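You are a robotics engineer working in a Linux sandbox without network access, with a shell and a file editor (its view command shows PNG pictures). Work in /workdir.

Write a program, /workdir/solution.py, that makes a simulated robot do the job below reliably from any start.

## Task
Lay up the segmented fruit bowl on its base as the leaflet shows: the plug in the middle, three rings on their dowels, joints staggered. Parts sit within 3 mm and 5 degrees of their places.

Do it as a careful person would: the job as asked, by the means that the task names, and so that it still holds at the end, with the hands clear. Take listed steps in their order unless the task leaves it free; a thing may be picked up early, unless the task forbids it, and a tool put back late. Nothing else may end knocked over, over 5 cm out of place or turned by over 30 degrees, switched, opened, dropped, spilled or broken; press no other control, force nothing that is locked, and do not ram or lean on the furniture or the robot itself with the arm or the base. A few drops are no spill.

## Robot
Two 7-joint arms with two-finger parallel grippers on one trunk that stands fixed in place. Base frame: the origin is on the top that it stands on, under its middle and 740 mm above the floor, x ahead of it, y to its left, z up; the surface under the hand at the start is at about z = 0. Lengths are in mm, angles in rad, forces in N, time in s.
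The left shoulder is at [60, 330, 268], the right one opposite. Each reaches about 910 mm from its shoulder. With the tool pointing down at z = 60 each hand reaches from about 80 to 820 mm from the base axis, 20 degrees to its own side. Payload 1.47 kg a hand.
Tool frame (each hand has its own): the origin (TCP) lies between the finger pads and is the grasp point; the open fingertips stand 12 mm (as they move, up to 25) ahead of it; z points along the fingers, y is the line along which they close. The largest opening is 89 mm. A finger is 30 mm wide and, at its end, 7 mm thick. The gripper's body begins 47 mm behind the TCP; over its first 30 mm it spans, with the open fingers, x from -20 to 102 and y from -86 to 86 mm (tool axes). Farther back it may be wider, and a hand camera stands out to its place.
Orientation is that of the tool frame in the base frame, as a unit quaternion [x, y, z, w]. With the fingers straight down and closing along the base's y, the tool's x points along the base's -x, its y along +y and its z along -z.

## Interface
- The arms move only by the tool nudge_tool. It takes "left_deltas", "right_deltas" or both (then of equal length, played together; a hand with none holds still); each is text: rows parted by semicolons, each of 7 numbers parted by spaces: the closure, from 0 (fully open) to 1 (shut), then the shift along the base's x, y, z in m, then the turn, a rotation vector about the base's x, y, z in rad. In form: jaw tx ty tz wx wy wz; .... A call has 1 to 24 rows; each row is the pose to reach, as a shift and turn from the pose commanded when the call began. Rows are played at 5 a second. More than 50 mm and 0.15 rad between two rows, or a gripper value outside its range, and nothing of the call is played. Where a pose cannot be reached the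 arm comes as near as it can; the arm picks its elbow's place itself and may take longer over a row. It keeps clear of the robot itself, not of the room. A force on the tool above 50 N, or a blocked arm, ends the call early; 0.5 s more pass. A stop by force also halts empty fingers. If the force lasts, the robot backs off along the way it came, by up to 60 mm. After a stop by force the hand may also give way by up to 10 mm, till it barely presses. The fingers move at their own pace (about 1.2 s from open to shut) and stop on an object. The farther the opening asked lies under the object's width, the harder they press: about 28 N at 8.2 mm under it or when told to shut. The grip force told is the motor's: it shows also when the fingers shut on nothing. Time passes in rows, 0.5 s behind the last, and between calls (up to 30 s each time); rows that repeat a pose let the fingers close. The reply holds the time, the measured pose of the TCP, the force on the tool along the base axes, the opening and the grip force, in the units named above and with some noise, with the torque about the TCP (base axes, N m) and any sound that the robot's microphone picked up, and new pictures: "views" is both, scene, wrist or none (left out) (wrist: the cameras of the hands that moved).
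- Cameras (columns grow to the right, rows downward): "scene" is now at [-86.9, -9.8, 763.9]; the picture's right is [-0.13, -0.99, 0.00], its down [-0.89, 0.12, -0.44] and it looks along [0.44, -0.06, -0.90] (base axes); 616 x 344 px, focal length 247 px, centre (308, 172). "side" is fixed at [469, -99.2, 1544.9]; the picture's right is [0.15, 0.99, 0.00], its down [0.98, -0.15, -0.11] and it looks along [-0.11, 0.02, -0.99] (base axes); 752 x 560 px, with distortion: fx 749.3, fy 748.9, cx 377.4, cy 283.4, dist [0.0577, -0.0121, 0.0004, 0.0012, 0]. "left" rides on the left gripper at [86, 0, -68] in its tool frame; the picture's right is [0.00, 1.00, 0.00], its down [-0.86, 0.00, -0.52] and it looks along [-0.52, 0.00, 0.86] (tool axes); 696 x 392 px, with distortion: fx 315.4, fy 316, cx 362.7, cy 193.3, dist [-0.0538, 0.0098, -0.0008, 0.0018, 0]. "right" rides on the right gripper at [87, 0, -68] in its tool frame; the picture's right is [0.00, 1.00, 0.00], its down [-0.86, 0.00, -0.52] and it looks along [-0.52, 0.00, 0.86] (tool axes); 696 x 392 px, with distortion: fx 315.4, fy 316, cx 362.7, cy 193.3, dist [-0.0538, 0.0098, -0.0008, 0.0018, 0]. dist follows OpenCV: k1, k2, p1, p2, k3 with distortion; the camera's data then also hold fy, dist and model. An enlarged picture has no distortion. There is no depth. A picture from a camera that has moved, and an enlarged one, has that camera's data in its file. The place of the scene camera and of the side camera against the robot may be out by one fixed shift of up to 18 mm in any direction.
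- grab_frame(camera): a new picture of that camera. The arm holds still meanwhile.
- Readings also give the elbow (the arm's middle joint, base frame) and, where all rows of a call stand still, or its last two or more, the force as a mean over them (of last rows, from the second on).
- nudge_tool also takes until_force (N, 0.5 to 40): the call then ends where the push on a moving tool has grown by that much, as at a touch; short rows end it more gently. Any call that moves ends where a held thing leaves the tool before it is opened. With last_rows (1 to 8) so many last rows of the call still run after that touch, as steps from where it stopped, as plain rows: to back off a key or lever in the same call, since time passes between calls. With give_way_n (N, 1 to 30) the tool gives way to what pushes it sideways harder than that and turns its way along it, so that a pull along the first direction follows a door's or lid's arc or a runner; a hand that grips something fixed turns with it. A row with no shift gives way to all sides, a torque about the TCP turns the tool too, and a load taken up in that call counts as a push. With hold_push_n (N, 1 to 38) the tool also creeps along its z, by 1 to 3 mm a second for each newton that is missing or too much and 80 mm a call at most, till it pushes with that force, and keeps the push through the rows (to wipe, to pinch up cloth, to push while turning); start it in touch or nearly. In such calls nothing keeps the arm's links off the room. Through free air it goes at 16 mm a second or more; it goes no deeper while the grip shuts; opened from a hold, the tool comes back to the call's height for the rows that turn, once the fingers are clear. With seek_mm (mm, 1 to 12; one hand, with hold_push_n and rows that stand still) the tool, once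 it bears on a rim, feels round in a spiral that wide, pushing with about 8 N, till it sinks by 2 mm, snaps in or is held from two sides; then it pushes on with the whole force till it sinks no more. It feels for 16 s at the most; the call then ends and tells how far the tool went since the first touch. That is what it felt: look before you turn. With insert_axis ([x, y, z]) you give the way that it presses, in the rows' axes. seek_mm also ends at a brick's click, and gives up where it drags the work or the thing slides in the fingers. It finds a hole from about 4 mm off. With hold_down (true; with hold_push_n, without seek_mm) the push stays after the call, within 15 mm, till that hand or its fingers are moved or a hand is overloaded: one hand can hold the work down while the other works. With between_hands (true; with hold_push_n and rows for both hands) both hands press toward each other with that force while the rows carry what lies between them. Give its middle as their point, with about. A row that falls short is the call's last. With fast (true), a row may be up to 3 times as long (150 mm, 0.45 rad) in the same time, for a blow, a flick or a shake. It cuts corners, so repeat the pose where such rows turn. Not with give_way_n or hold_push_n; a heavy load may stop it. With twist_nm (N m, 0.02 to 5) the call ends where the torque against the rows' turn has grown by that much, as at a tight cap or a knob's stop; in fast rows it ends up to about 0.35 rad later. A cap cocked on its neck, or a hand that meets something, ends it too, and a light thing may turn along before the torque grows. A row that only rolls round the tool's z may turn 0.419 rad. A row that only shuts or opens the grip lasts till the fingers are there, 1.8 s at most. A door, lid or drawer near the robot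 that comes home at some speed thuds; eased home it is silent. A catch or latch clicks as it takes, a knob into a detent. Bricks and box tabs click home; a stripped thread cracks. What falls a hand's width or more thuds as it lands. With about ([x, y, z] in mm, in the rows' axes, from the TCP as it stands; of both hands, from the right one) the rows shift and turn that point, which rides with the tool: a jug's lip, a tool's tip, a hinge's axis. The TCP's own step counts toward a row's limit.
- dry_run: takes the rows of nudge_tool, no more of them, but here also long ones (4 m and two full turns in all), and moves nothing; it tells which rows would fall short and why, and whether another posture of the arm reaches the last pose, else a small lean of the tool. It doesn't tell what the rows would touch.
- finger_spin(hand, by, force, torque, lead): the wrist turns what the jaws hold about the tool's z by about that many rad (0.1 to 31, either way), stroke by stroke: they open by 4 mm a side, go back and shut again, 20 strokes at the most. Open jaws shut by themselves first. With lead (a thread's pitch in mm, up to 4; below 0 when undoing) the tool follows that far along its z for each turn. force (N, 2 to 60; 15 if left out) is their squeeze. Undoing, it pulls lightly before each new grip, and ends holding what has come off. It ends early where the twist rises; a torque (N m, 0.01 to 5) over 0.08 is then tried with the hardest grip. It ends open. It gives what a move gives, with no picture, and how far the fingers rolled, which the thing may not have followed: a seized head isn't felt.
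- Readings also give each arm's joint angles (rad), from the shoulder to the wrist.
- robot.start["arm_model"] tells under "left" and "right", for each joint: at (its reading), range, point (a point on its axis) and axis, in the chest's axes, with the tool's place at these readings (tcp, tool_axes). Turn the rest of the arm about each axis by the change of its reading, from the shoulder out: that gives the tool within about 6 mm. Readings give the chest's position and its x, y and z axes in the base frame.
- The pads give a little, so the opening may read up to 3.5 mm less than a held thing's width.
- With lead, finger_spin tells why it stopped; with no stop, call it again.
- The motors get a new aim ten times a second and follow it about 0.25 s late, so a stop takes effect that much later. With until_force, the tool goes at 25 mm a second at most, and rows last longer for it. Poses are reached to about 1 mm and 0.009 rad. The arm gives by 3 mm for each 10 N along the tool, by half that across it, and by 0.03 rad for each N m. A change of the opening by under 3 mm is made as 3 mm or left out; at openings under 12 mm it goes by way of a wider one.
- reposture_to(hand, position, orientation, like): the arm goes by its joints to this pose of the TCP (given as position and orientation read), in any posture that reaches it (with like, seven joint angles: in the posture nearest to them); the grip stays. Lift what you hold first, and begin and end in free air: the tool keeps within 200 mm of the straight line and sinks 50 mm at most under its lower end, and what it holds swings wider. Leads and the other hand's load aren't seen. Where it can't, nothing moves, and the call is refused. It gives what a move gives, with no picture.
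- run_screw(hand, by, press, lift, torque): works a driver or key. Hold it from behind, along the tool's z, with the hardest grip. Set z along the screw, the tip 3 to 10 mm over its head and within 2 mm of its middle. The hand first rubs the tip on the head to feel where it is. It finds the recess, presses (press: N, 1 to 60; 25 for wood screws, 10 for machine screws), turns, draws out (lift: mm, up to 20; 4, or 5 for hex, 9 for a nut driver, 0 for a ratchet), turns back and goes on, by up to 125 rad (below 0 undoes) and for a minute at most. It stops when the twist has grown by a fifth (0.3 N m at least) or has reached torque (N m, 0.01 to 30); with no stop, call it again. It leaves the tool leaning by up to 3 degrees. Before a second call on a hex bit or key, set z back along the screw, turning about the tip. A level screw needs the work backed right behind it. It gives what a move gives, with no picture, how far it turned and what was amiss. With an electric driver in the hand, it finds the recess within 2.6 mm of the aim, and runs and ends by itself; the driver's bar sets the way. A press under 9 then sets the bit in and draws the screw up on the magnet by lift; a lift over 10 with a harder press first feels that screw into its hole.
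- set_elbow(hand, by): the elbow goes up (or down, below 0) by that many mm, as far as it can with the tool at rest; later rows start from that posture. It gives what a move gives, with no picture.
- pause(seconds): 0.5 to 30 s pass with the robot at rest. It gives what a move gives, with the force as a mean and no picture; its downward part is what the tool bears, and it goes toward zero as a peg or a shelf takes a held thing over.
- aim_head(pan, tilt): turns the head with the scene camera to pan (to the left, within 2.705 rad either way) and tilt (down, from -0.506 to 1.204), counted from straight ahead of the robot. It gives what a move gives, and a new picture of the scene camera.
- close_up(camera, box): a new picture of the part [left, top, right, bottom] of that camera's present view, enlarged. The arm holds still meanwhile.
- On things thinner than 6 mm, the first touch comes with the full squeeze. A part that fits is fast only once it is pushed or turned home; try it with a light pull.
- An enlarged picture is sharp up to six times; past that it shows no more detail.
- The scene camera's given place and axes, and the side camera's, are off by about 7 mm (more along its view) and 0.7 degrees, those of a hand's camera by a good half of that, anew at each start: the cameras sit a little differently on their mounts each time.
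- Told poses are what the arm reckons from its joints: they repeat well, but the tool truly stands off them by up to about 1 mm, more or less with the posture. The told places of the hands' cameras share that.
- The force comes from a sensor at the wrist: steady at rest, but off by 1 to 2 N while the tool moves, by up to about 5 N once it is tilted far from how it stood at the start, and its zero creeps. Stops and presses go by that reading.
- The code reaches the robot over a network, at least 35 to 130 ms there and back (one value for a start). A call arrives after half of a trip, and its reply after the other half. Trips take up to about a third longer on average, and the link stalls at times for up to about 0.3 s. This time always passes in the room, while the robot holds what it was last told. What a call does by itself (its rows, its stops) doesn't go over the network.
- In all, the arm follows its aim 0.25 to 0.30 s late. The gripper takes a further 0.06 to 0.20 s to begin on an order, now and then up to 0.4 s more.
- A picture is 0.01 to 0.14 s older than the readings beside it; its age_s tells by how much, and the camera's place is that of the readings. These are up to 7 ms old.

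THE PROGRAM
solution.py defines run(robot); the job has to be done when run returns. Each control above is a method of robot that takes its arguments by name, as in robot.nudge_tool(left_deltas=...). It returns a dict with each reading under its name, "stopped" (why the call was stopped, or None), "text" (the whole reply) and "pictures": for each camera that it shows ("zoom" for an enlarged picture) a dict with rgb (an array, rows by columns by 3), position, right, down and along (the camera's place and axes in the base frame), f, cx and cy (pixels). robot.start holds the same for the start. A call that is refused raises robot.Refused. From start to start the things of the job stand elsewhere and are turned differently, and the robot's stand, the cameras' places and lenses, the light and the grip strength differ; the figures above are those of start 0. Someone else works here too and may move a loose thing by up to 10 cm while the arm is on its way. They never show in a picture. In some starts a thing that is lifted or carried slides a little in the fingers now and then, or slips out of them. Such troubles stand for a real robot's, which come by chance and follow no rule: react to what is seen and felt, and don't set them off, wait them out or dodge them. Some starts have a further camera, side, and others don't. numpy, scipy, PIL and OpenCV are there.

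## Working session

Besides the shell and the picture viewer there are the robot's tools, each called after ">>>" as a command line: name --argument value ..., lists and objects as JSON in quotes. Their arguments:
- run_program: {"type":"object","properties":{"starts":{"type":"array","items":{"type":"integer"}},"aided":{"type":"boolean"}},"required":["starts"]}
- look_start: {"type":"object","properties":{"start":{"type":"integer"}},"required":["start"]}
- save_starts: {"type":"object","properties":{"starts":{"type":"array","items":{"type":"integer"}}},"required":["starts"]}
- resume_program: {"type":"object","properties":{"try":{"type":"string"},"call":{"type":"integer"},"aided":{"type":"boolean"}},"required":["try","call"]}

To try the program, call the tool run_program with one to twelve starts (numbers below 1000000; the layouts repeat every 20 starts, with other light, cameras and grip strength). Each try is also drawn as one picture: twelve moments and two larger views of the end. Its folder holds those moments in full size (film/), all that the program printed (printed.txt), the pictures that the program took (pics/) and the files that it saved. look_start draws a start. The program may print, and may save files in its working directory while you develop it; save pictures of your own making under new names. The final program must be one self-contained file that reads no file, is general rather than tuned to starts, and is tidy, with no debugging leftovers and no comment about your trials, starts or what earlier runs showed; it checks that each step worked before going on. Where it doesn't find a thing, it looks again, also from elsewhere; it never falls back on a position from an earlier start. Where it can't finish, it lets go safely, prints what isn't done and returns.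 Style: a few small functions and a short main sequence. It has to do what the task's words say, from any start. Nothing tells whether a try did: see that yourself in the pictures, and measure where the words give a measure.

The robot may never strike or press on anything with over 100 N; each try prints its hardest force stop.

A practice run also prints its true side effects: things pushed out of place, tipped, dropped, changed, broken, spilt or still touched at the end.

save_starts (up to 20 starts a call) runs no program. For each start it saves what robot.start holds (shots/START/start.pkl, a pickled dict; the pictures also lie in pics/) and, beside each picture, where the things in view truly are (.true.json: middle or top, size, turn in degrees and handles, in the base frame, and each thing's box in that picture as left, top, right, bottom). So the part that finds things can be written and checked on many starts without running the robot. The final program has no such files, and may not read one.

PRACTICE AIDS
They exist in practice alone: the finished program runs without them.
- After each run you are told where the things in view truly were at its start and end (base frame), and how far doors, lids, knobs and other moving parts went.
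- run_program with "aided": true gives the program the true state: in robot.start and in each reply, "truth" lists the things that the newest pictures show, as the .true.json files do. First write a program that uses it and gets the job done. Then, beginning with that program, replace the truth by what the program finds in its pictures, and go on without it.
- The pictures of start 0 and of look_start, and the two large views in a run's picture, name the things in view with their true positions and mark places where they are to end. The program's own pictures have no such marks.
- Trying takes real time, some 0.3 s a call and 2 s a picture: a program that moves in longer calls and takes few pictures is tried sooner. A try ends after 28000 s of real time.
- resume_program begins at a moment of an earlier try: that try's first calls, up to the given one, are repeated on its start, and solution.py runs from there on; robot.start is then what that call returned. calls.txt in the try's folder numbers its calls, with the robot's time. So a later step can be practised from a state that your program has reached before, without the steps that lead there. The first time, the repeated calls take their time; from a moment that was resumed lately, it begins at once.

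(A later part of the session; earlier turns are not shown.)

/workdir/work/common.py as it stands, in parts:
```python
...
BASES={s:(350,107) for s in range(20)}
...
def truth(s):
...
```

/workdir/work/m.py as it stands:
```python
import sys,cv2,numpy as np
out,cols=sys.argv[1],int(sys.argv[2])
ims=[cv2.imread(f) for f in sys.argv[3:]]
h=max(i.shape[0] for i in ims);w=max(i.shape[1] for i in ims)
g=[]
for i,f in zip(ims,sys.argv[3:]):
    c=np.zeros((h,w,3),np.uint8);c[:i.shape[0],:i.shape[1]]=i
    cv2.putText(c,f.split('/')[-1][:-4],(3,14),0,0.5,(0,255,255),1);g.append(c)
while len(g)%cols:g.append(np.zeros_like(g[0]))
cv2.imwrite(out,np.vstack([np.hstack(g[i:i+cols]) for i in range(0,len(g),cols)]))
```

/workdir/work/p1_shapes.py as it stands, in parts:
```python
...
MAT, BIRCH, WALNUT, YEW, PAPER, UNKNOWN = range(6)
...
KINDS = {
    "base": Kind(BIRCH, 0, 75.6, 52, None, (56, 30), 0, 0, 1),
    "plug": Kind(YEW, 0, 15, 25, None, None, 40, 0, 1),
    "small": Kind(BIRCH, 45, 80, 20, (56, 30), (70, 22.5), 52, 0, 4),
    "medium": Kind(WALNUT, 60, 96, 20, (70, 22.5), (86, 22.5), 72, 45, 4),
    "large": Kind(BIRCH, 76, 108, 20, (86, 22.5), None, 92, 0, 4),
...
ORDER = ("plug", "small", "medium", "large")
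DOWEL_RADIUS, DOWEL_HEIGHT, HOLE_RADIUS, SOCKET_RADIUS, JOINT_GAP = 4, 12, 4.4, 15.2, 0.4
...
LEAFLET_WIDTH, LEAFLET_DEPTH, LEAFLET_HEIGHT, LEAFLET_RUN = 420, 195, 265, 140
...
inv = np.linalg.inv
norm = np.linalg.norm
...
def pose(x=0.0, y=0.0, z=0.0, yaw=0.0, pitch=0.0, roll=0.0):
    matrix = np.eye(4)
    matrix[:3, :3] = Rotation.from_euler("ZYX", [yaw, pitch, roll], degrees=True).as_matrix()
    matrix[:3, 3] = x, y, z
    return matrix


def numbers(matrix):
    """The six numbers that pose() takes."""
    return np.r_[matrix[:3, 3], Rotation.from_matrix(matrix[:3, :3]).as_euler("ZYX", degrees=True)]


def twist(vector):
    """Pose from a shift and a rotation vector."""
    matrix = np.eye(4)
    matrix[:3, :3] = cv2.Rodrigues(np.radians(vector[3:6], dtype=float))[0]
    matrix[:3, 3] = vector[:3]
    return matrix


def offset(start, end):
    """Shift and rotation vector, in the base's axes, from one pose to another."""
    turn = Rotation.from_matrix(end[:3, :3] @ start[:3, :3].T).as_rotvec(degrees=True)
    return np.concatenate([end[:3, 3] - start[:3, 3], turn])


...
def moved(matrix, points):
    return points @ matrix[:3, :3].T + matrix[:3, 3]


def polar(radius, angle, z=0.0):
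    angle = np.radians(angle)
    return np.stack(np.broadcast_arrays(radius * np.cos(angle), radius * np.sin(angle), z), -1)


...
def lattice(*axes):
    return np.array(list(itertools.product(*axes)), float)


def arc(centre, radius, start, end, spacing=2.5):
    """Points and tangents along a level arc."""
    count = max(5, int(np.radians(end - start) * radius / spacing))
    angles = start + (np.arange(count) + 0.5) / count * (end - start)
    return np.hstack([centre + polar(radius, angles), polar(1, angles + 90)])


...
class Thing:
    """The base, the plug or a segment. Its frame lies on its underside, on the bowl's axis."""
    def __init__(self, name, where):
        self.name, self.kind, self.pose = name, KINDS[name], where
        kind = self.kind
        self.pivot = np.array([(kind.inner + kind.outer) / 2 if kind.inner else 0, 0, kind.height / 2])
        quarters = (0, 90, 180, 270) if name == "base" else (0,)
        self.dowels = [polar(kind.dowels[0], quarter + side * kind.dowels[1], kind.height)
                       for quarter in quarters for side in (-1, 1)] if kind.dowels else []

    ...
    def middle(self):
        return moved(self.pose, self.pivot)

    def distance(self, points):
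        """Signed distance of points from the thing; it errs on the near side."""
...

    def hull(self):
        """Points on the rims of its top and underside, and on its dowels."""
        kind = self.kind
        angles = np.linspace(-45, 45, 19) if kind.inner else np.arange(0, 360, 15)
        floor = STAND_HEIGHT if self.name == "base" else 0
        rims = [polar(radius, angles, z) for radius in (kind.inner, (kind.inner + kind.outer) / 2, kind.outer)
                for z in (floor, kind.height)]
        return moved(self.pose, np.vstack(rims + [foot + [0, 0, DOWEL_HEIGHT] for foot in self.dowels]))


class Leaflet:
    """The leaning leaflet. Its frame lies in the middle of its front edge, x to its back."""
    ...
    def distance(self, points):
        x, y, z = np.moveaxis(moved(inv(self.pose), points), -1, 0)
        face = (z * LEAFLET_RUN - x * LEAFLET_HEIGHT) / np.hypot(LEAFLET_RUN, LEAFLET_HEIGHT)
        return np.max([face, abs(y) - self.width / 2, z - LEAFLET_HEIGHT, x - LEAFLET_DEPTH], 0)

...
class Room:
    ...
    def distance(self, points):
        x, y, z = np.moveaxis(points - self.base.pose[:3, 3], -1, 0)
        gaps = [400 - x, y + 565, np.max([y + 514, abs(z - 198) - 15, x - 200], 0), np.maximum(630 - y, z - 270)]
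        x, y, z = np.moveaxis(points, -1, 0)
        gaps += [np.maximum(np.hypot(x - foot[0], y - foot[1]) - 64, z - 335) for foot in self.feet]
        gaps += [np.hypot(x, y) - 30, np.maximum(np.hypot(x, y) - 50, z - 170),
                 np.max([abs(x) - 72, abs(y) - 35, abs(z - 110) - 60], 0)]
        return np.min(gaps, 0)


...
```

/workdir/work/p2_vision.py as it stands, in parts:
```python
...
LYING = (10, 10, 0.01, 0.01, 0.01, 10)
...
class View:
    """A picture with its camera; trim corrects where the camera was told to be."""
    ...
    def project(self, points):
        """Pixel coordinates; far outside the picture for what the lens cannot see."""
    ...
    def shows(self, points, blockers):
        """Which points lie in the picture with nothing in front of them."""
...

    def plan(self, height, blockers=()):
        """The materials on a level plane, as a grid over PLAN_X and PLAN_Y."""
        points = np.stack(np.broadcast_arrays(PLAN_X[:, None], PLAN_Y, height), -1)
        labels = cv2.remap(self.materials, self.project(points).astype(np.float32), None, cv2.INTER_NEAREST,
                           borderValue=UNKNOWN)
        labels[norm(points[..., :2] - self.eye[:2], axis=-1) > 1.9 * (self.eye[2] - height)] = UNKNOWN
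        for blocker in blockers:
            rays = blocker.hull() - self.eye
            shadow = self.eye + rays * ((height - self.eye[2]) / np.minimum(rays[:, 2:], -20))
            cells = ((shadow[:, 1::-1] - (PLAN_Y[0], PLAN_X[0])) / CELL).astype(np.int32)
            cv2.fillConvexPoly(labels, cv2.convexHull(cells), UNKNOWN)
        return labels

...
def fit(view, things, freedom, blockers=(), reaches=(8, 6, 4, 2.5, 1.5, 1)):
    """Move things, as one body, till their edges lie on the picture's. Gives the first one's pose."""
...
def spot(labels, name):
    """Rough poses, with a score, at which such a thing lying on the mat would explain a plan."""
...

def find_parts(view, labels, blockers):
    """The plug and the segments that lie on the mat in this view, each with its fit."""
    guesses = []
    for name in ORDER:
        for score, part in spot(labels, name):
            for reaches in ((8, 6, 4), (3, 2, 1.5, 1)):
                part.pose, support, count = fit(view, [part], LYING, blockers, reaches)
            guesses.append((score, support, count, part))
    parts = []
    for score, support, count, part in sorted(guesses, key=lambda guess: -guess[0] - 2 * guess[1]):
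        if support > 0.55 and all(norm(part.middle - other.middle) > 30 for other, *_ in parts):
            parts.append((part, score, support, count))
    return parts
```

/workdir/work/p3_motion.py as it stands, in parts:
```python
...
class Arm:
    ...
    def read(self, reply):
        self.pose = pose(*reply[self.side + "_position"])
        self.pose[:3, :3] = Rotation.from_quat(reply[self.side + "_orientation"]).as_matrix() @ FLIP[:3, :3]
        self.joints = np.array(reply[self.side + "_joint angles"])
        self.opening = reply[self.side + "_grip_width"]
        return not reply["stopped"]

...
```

```bash
cd /workdir && python3 work/m.py work/a.png 2 runs/006_start1/pics/008_left.png runs/006_start1/pics/012_left.png runs/006_start1/pics/014_left.png runs/006_start1/pics/019_right.png runs/006_start1/pics/021_right.png runs/006_start1/pics/024_right.png; cat runs/006_start1/solution.py | tail -30
```

```text
    def look(s,target,dist,yaw,pitch=0):
        R=ori(yaw,pitch)
        cam=np.array(target)-dist*R.apply([-0.516,0,0.8566])
        return s.go(cam-R.apply([86,0,-68]),R)
def run(robot):
    L=H(robot,'left');Rr=H(robot,'right')
    data=[]
    def grab(c,tag): data.append((tag,robot.grab_frame(camera=c)))
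    Rr.go([330,-420,300],ori(90))
    L.go([330,100,330],ori(135))
    L.go([330,0,330],ori(270))
    L.go([330,0,330],ori(270,-45))
    Rr.go([330,-300,230],ori(90),jaw=0.44)
    grab('left','g1')
    data.append(('g1z',robot.close_up(camera='left',box=[363-130,150,363+130,297])))
    Rr.go([330,-300,230],ori(180),jaw=0.44)
    grab('left','g2')
    Rr.go([330,-300,150],ori(180),jaw=0.44)
    grab('left','g3')
    L.go([330,100,330],ori(270))
    Rr.go([450,-450,300],ori(265))
    for p,pt in (([450,-500,300],-20),([450,-550,150],-40),([300,-550,300],-30)):
        Rr.go(p,ori(265,pt)); grab('right','win')
    Rr.go([400,-400,250],ori(180))
    print(robot.dry_run(right_deltas='0 0 0 0 0 0 -1.5; 0 0 0 0 0 0 0;0 0 0 0 0 0 1.5; 0 0 0 0 0 0 2.2')['text'])
    Rr.go([400,-400,250],ori(45))
    print(robot.dry_run(right_deltas='0 0 0 0 0 0 1.5; 0 0 0 0 0 0 3;0 0 0 0 0 0 4.4')['text'])
    print(robot.dry_run(right_deltas='0 0 0 0 0 0 1.5; 0 0 0 0 0 0 3;0 0 0 0 0 0 -1.88')['text'])
    print(robot.dry_run(right_deltas='0 0 0 0 0 0 -1.88')['text'])
    pickle.dump(data,open('data.pkl','wb'))
```

View /workdir/runs/006_start1/pics/009_zoom.png

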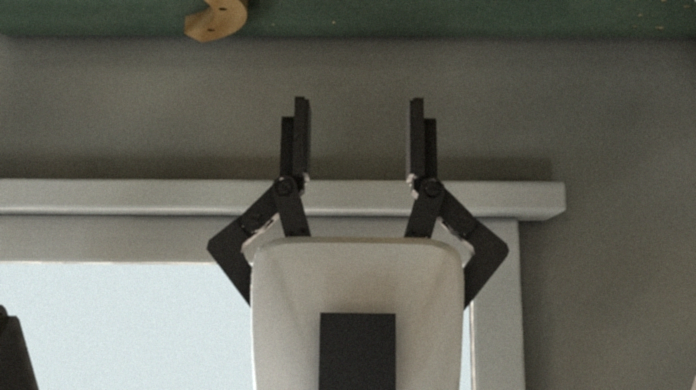

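View /workdir/work/a.png

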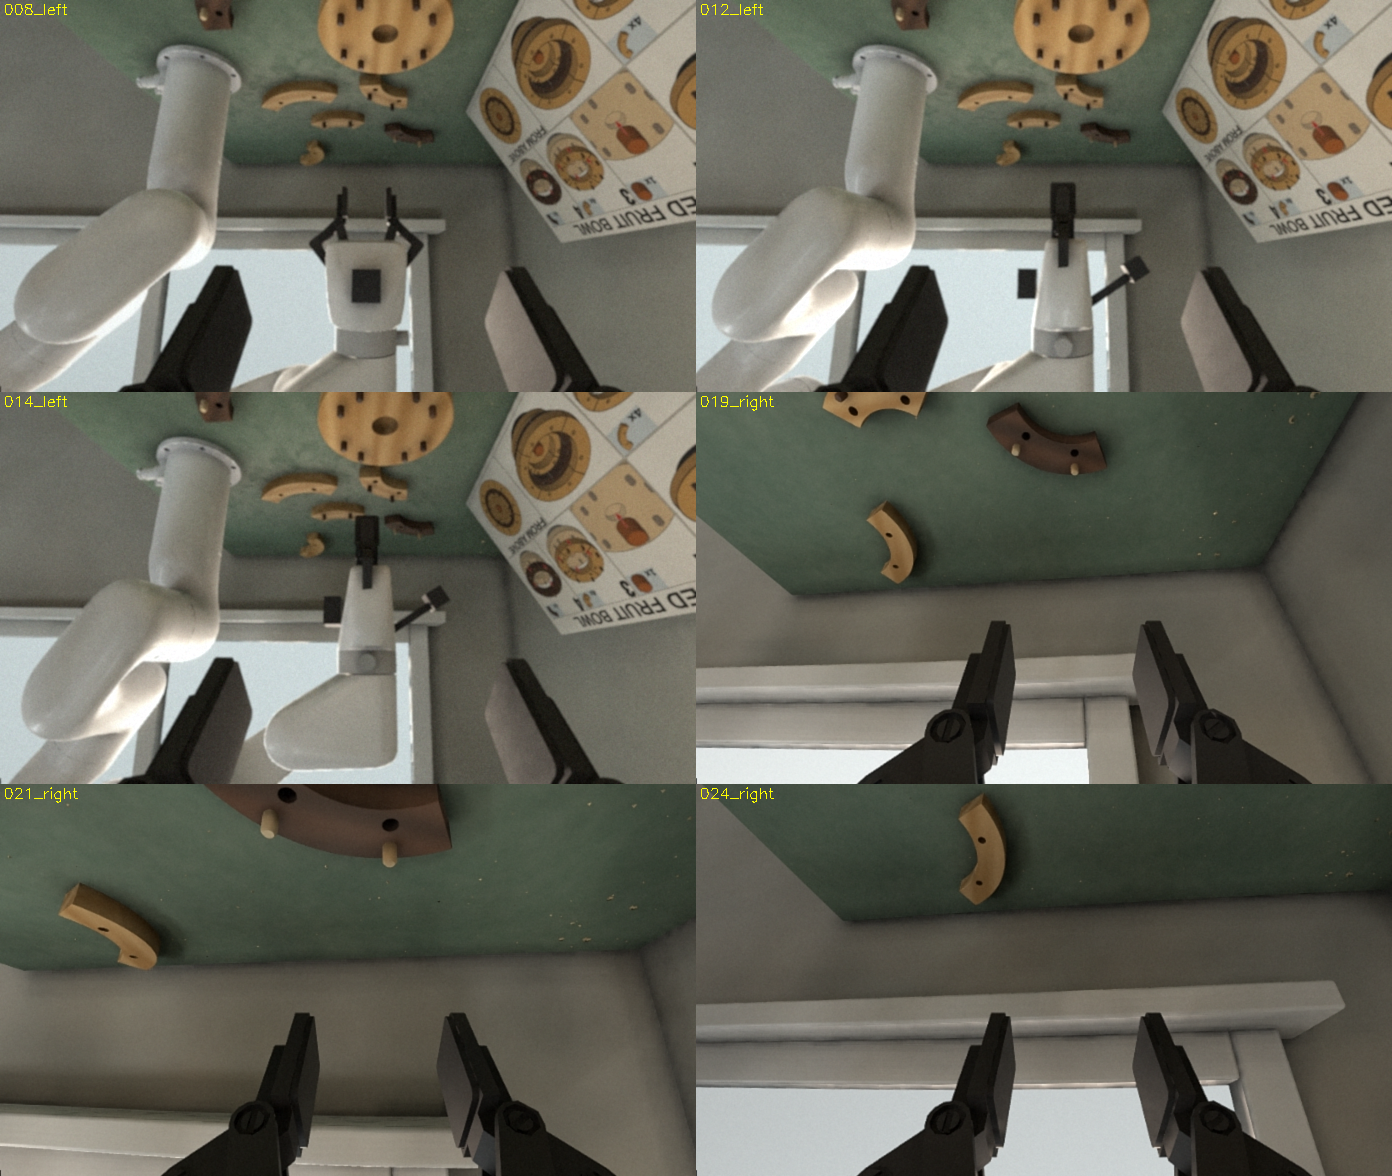

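```bash
cd /workdir && cat > work/t_leaf0.py <<'E'
exec(open('work/p1_shapes.py').read()+open('work/p2_vision.py').read());exec(open('work/common.py').read())
for s in (0,1,10):
    for t in json.load(open(f'shots/{s}/pics/000_scene.true.json'))['things']:
        if 'leaf' in t['name']:print(t)
ims=[]
for s,c in ((0,'left'),(3,'left'),(12,'left'),(9,'left')):
    d=pickle.load(open(f'shots/{s}/start.pkl','rb'));T,leaf=truth(s);v=View(d['pictures'][c]);im=d['pictures'][c]['rgb'][...,::-1].copy()
    q=moved(leaf.pose,np.array([(0,-210,0),(0,210,0),(134,210,265),(134,-210,265),(0,-210,0)],float))
    for a,b in zip(q,q[1:]):
        for p in v.project(np.linspace(a,b,30)):cv2.circle(im,tuple(map(int,p.round())),1,(0,0,255),-1)
    ims.append(im)
cv2.imwrite('work/a.png',np.vstack([np.hstack(ims[:2]),np.hstack(ims[2:])]))
E
python3 work/t_leaf0.py
```

```text
{'name': 'bowl leaflet', 'centre': [629.0, -93.0, 133.0], 'size': [420.0, 193.0, 265.0], 'yaw': -90.0, 'tilt': 0, 'foot_top_z': [0.0, 265.0], 'box': [237, 17, 367, 119]}
{'name': 'bowl leaflet', 'centre': [609.0, -243.0, 133.0], 'size': [420.0, 193.0, 265.0], 'yaw': -86.0, 'tilt': 0, 'foot_top_z': [0.0, 265.0], 'box': [226, 16, 350, 133]}
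{'name': 'bowl leaflet', 'centre': [602.0, 170.0, 133.0], 'size': [420.0, 193.0, 265.0], 'yaw': -87.0, 'tilt': 0, 'foot_top_z': [0.0, 265.0], 'box': [223, 58, 342, 141]}
```

View /workdir/work/a.png

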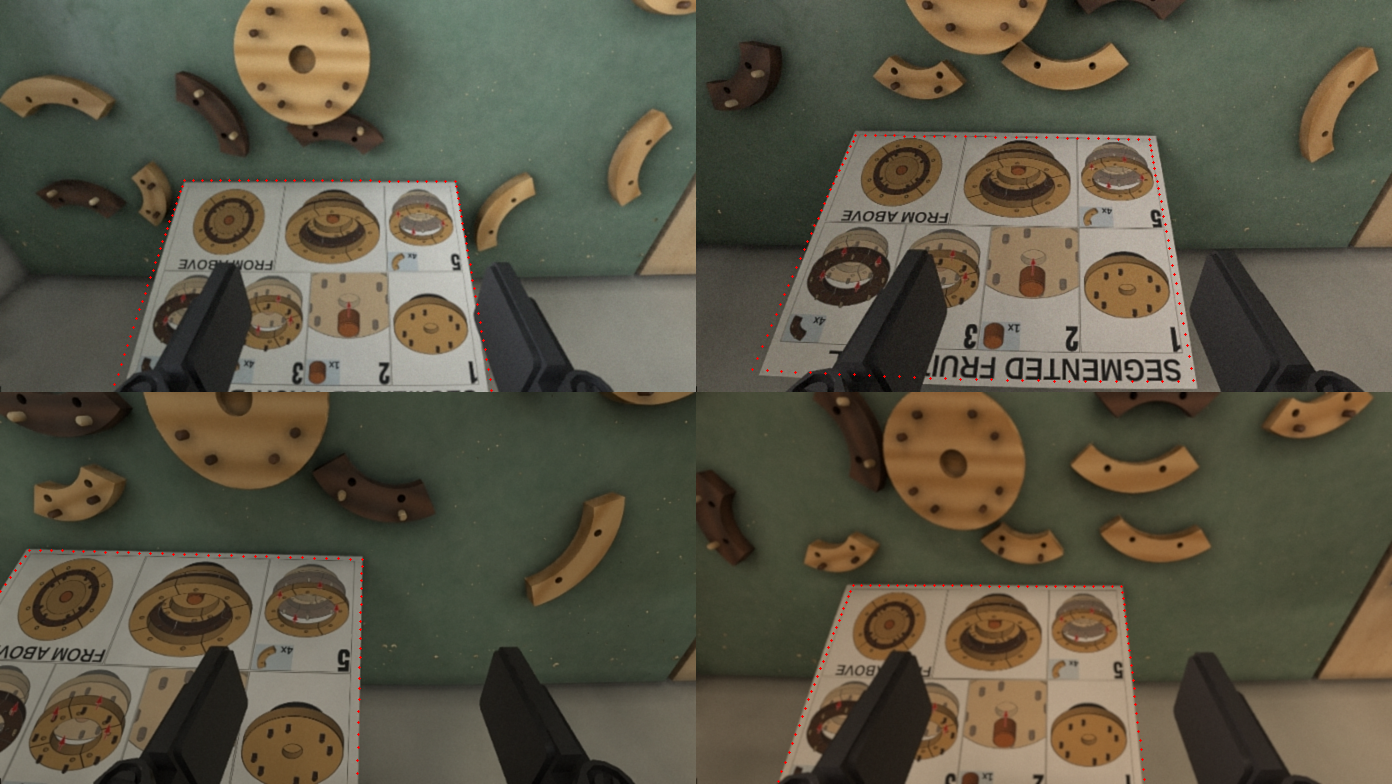

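```bash
cd /workdir && python3 - <<'E'
s=open('work/p1_shapes.py').read()
s=s.replace('''        gaps = [400 - x, y + 565, np.max([y + 514, abs(z - 198) - 15, x - 200], 0), np.maximum(630 - y, z - 270)]
''','''        gaps = [398 - x, y + 603, np.maximum(y + 567, 183 - z), np.max([y + 514, abs(z - 198) - 15, x - 200], 0),
                np.maximum(630 - y, z - 270)]
''')
s=s.replace('''        self.name, self.kind, self.pose = name, KINDS[name], where
''','''        self.name, self.kind, self.pose, self.trust = name, KINDS[name], where, -np.inf
''')
s=s.replace('''    def hull(self):
        """Points on the rims of its top''','''    def face(self):
        """Points on its top, a little inside the rim."""
        kind = self.kind
        angles = np.linspace(-41, 41, 12) if kind.inner else np.arange(0, 360, 45)
        radii = np.linspace(kind.inner + 5, kind.outer - 5, 3)
        return moved(self.pose, polar(radii[:, None], angles, kind.height).reshape(-1, 3))

    def overlaps(self, other):
        return min(self.distance(other.face() - (0, 0, 10)).min(), other.distance(self.face() - (0, 0, 10)).min()) < 0

    def hull(self):
        """Points on the rims of its top''')
open('work/p1_shapes.py','w').write(s)
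s=open('work/p2_vision.py').read()
s=s[:s.index('def find_parts(')]
s=s.replace('''    def plan(self, height''','''    def material(self, points):
        pixels = self.project(points).astype(np.float32).reshape(-1, points.shape[-2], 2)
        return cv2.remap(self.materials, pixels, None, cv2.INTER_NEAREST, borderValue=UNKNOWN).reshape(points.shape[:-1])

    def shares(self, part, blockers):
        """The shares of a part's top that show as its wood, and as mat."""
        face = part.face()
        labels = np.where(self.shows(face, blockers), self.material(face), UNKNOWN)
        return np.mean(labels == part.kind.wood), np.mean(labels == MAT)

    def plan(self, height''')
s=s.replace('''        labels = cv2.remap(self.materials, self.project(points).astype(np.float32), None, cv2.INTER_NEAREST,
                           borderValue=UNKNOWN)
''','''        labels = self.material(points)
''')
s+='''def slid(part, angle):
    """A copy of the part, slid along its own arc."""
    return Thing(part.name, part.pose @ pose(yaw=angle))


def find_parts(view, blockers):
    """The plug and the segments that lie on the mat in this view, each with how far to trust it."""
    labels, guesses, parts = view.plan(10, blockers), [], []
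    for name in ORDER:
        for _, rough in spot(labels, name):
            if view.shares(rough, blockers)[1] > 0.25:
                continue
            for part in [slid(rough, angle) for angle in ((0, -5, 5) if rough.kind.inner else (0,))]:
                for reaches in ((8, 6, 4), (3, 2, 1.5, 1)):
                    part.pose, support, _ = fit(view, [part], LYING, blockers, reaches)
                wood, mat = view.shares(part, blockers)
                part.trust = support + wood - 3 * mat - norm(part.middle - view.eye) / 500
                if support > 0.6 and wood > 0.45 and mat < 0.06:
                    guesses.append(part)
                if support > 0.85:
                    break
    for part in sorted(guesses, key=lambda part: -part.trust):
        if not any(part.overlaps(other) for other in parts):
            parts.append(part)
    return parts


def find_leaflet(view, base):
    """The leaflet behind the base, by the paper inside its rim and the mat outside; or None."""
    def rim(inset):
        slope = np.array([LEAFLET_RUN, 0, LEAFLET_HEIGHT]) / np.hypot(LEAFLET_RUN, LEAFLET_HEIGHT)
        front = lattice((0,), np.linspace(-195, 195, 20), (0,)) + np.maximum(inset * slope, (inset, 0, 0) if inset < 0 else 0)
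        if inset < 0:
            front = lattice((inset,), np.linspace(-195, 195, 20), (0,))
        return np.vstack([front, [rise * slope + (0, side * (LEAFLET_WIDTH / 2 - inset), 0)
                                  for rise in range(10, 110, 10) for side in (-1, 1)]])

    places = base.pose[:3, 3] + lattice(range(120, 250, 5), range(-240, 240, 5), (0,))
    best, found = 0.9, None
    for yaw in np.arange(-12, 12.1, 1.5):
        inside, outside = (view.material(places[:, None] + moved(pose(yaw=yaw), rim(inset))) for inset in (5, -5))
        scores = ((inside == PAPER) * 1.0 - (inside == MAT) + (outside == MAT) - (outside == PAPER)).mean(1)
        if scores.max() > best:
            best, found = scores.max(), Leaflet(pose(*places[scores.argmax()], yaw), LEAFLET_WIDTH + 8)
    return found


def calibrate(sightings):
    """From views of the base, each with its pose as seen there: the camera's trim, and the base."""
    marks = np.vstack([polar(KINDS["base"].outer, np.arange(0, 360, 30), KINDS["base"].height),
                       np.array(sightings[0][1].dowels) + (0, 0, DOWEL_HEIGHT)])
    first = numbers(sightings[0][1].pose)[[0, 1, 3]]
    seen = []
    for view, base in sightings:
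        quarters = round((first[2] - numbers(base.pose)[3]) / 90)
        seen.append((view, view.project(moved(base.pose @ pose(yaw=90 * quarters), marks))))

    def misses(state):
        where = pose(*state[6:8], 0, state[8])
        return np.concatenate([
            (view.project(moved(view.pose @ inv(view.told @ twist(state)) @ where, marks)) - pixels).ravel()
            for view, pixels in seen] + [state[:6] * (0.1, 0.1, 0.1, 1, 1, 1)])

    solved = least_squares(misses, np.r_[np.zeros(6), first], loss="cauchy")
    return twist(solved.x), pose(*solved.x[6:8], 0, solved.x[8]), np.percentile(abs(solved.fun), 90)
'''
open('work/p2_vision.py','w').write(s)
E
cat > work/t_vis.py <<'E'
exec(open('work/p1_shapes.py').read()+open('work/p2_vision.py').read());exec(open('work/common.py').read())
np.set_printoptions(precision=0,suppress=True,linewidth=170)
for s in range(int(sys.argv[1]),20,2):
    d=pickle.load(open(f'shots/{s}/start.pkl','rb'));T,leaf=truth(s);base=Thing('base',pose(*BASES[s]));out=[]
    for c in ('left','right'):
        v=View(d['pictures'][c]);t0=time.time()
        bl=[base,leaf];P=find_parts(v,bl);t1=time.time()-t0;msg=[]
        for p in P:
            t=min(T,key=lambda t:norm(t.middle-p.middle));e=offset(t.pose,p.pose)
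            if t.name!=p.name or norm(t.middle-p.middle)>16 or (p.name!='plug' and abs(e[5])>5):msg.append(f'BAD {p.name} {p.middle[:2]} true {t.name} {t.middle[:2]} {e[5]:.0f} tr{p.trust:.2f}')
        vis=[t for t in T if v.shows(t.face(),bl).mean()>0.9 and norm((t.middle-v.eye)[:2])<1.5*v.eye[2] and v.shares(t,bl)[0]>0.3]
        miss=[f'{t.name}{t.middle[:2]}' for t in vis if all(norm(t.middle-p.middle)>16 for p in P)]
        L=find_leaflet(v,base) if c=='left' else None
        out.append(f'{c[0]} {len(P)} {t1:.1f}s {msg or ""} {"MISS "+" ".join(miss) if miss else ""} {"leaf "+str(offset(leaf.pose,L.pose)[[0,1,5]]) if L else ""}')
    print(s,d['left_position'][0],d['left_position'][2],d['right_position'][0],d['right_position'][2],' | '.join(out))
E
(python3 work/t_vis.py 0 > work/o1.txt 2>&1 & python3 work/t_vis.py 1 > work/o2.txt 2>&1; wait); cat work/o1.txt work/o2.txt
```

```text
0 391.0 355.9 420.9 333.1 l 6 1.1s   leaf [3. 0. 0.] | r 5 0.4s   
2 410.9 319.6 526.8 365.1 l 5 0.8s   leaf [-5. 11. -1.] | r 2 0.2s   
4 362.4 371.3 349.8 355.9 l 6 1.0s   leaf [-0.  3. -1.] | r 5 0.6s ['BAD large [324. 178.] true large [321. 194.] -6 tr0.33']  
6 416.0 272.6 377.2 309.4 l 3 0.8s  MISS medium[380. -49.] leaf [-8.  2.  1.] | r 4 0.6s   
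8 365.2 371.4 382.9 352.4 l 7 1.0s ['BAD medium [ 447. -255.] true medium [ 455. -258.] 7 tr-0.29']  leaf [-11.  -3.  -2.] | r 6 0.9s   
10 464.5 292.9 461.7 360.2 l 2 0.4s   leaf [-0. 12.  0.] | r 4 0.3s   
12 389.9 276.1 420.2 271.5 l 4 0.5s   leaf [-6.  0.  0.] | r 2 0.2s   
14 425.5 319.4 462.8 370.4 l 3 0.5s   leaf [-5. -1. -2.] | r 4 0.7s   
16 362.2 337.6 381.3 307.7 l 7 1.1s ['BAD large [290. -71.] true large [ 302. -119.] 32 tr0.31', 'BAD medium [ 613. -211.] true medium [ 611. -224.] -8 tr-0.05']  leaf [-6. -1.  1.] | r 5 0.6s   
18 347.6 358.6 449.6 275.9 l 9 1.1s   leaf [-7.  2. -2.] | r 4 0.3s   
1 454.9 299.0 316.3 373.0 l 3 0.7s   leaf [-2.  1.  0.] | r 4 0.5s   
3 462.7 352.8 481.7 301.9 l 4 0.8s   leaf [-7.  7. -1.] | r 2 0.3s   
5 369.6 358.5 373.8 340.4 l 7 0.9s  MISS medium[316. -27.] leaf [8. 1. 0.] | r 6 0.7s   
7 378.0 303.7 382.7 320.3 l 6 0.8s   leaf [-5. -5. -1.] | r 5 0.6s   
9 373.4 345.0 381.3 315.0 l 7 1.1s   leaf [-2.  0. -2.] | r 5 0.5s   
11 419.7 263.4 388.8 333.6 l 4 0.6s   leaf [-4.  5.  1.] | r 4 0.9s  MISS small[ 454. -145.] large[ 343. -121.] 
13 398.4 305.4 383.5 302.6 l 3 0.7s  MISS small[317. 515.] medium[384. -55.] leaf [-7. -3.  0.] | r 5 0.5s   
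15 459.9 315.6 384.4 351.7 l 2 0.5s   leaf [-2. 12.  0.] | r 6 0.6s   
17 317.9 371.9 152.7 337.5 l 7 1.3s  MISS medium[ 499. -529.] leaf [ 2. -1.  0.] | r 7 0.6s   
19 323.3 372.0 370.1 334.2 l 8 1.1s   leaf [-2.  5.  0.] | r 4 0.4s   
```

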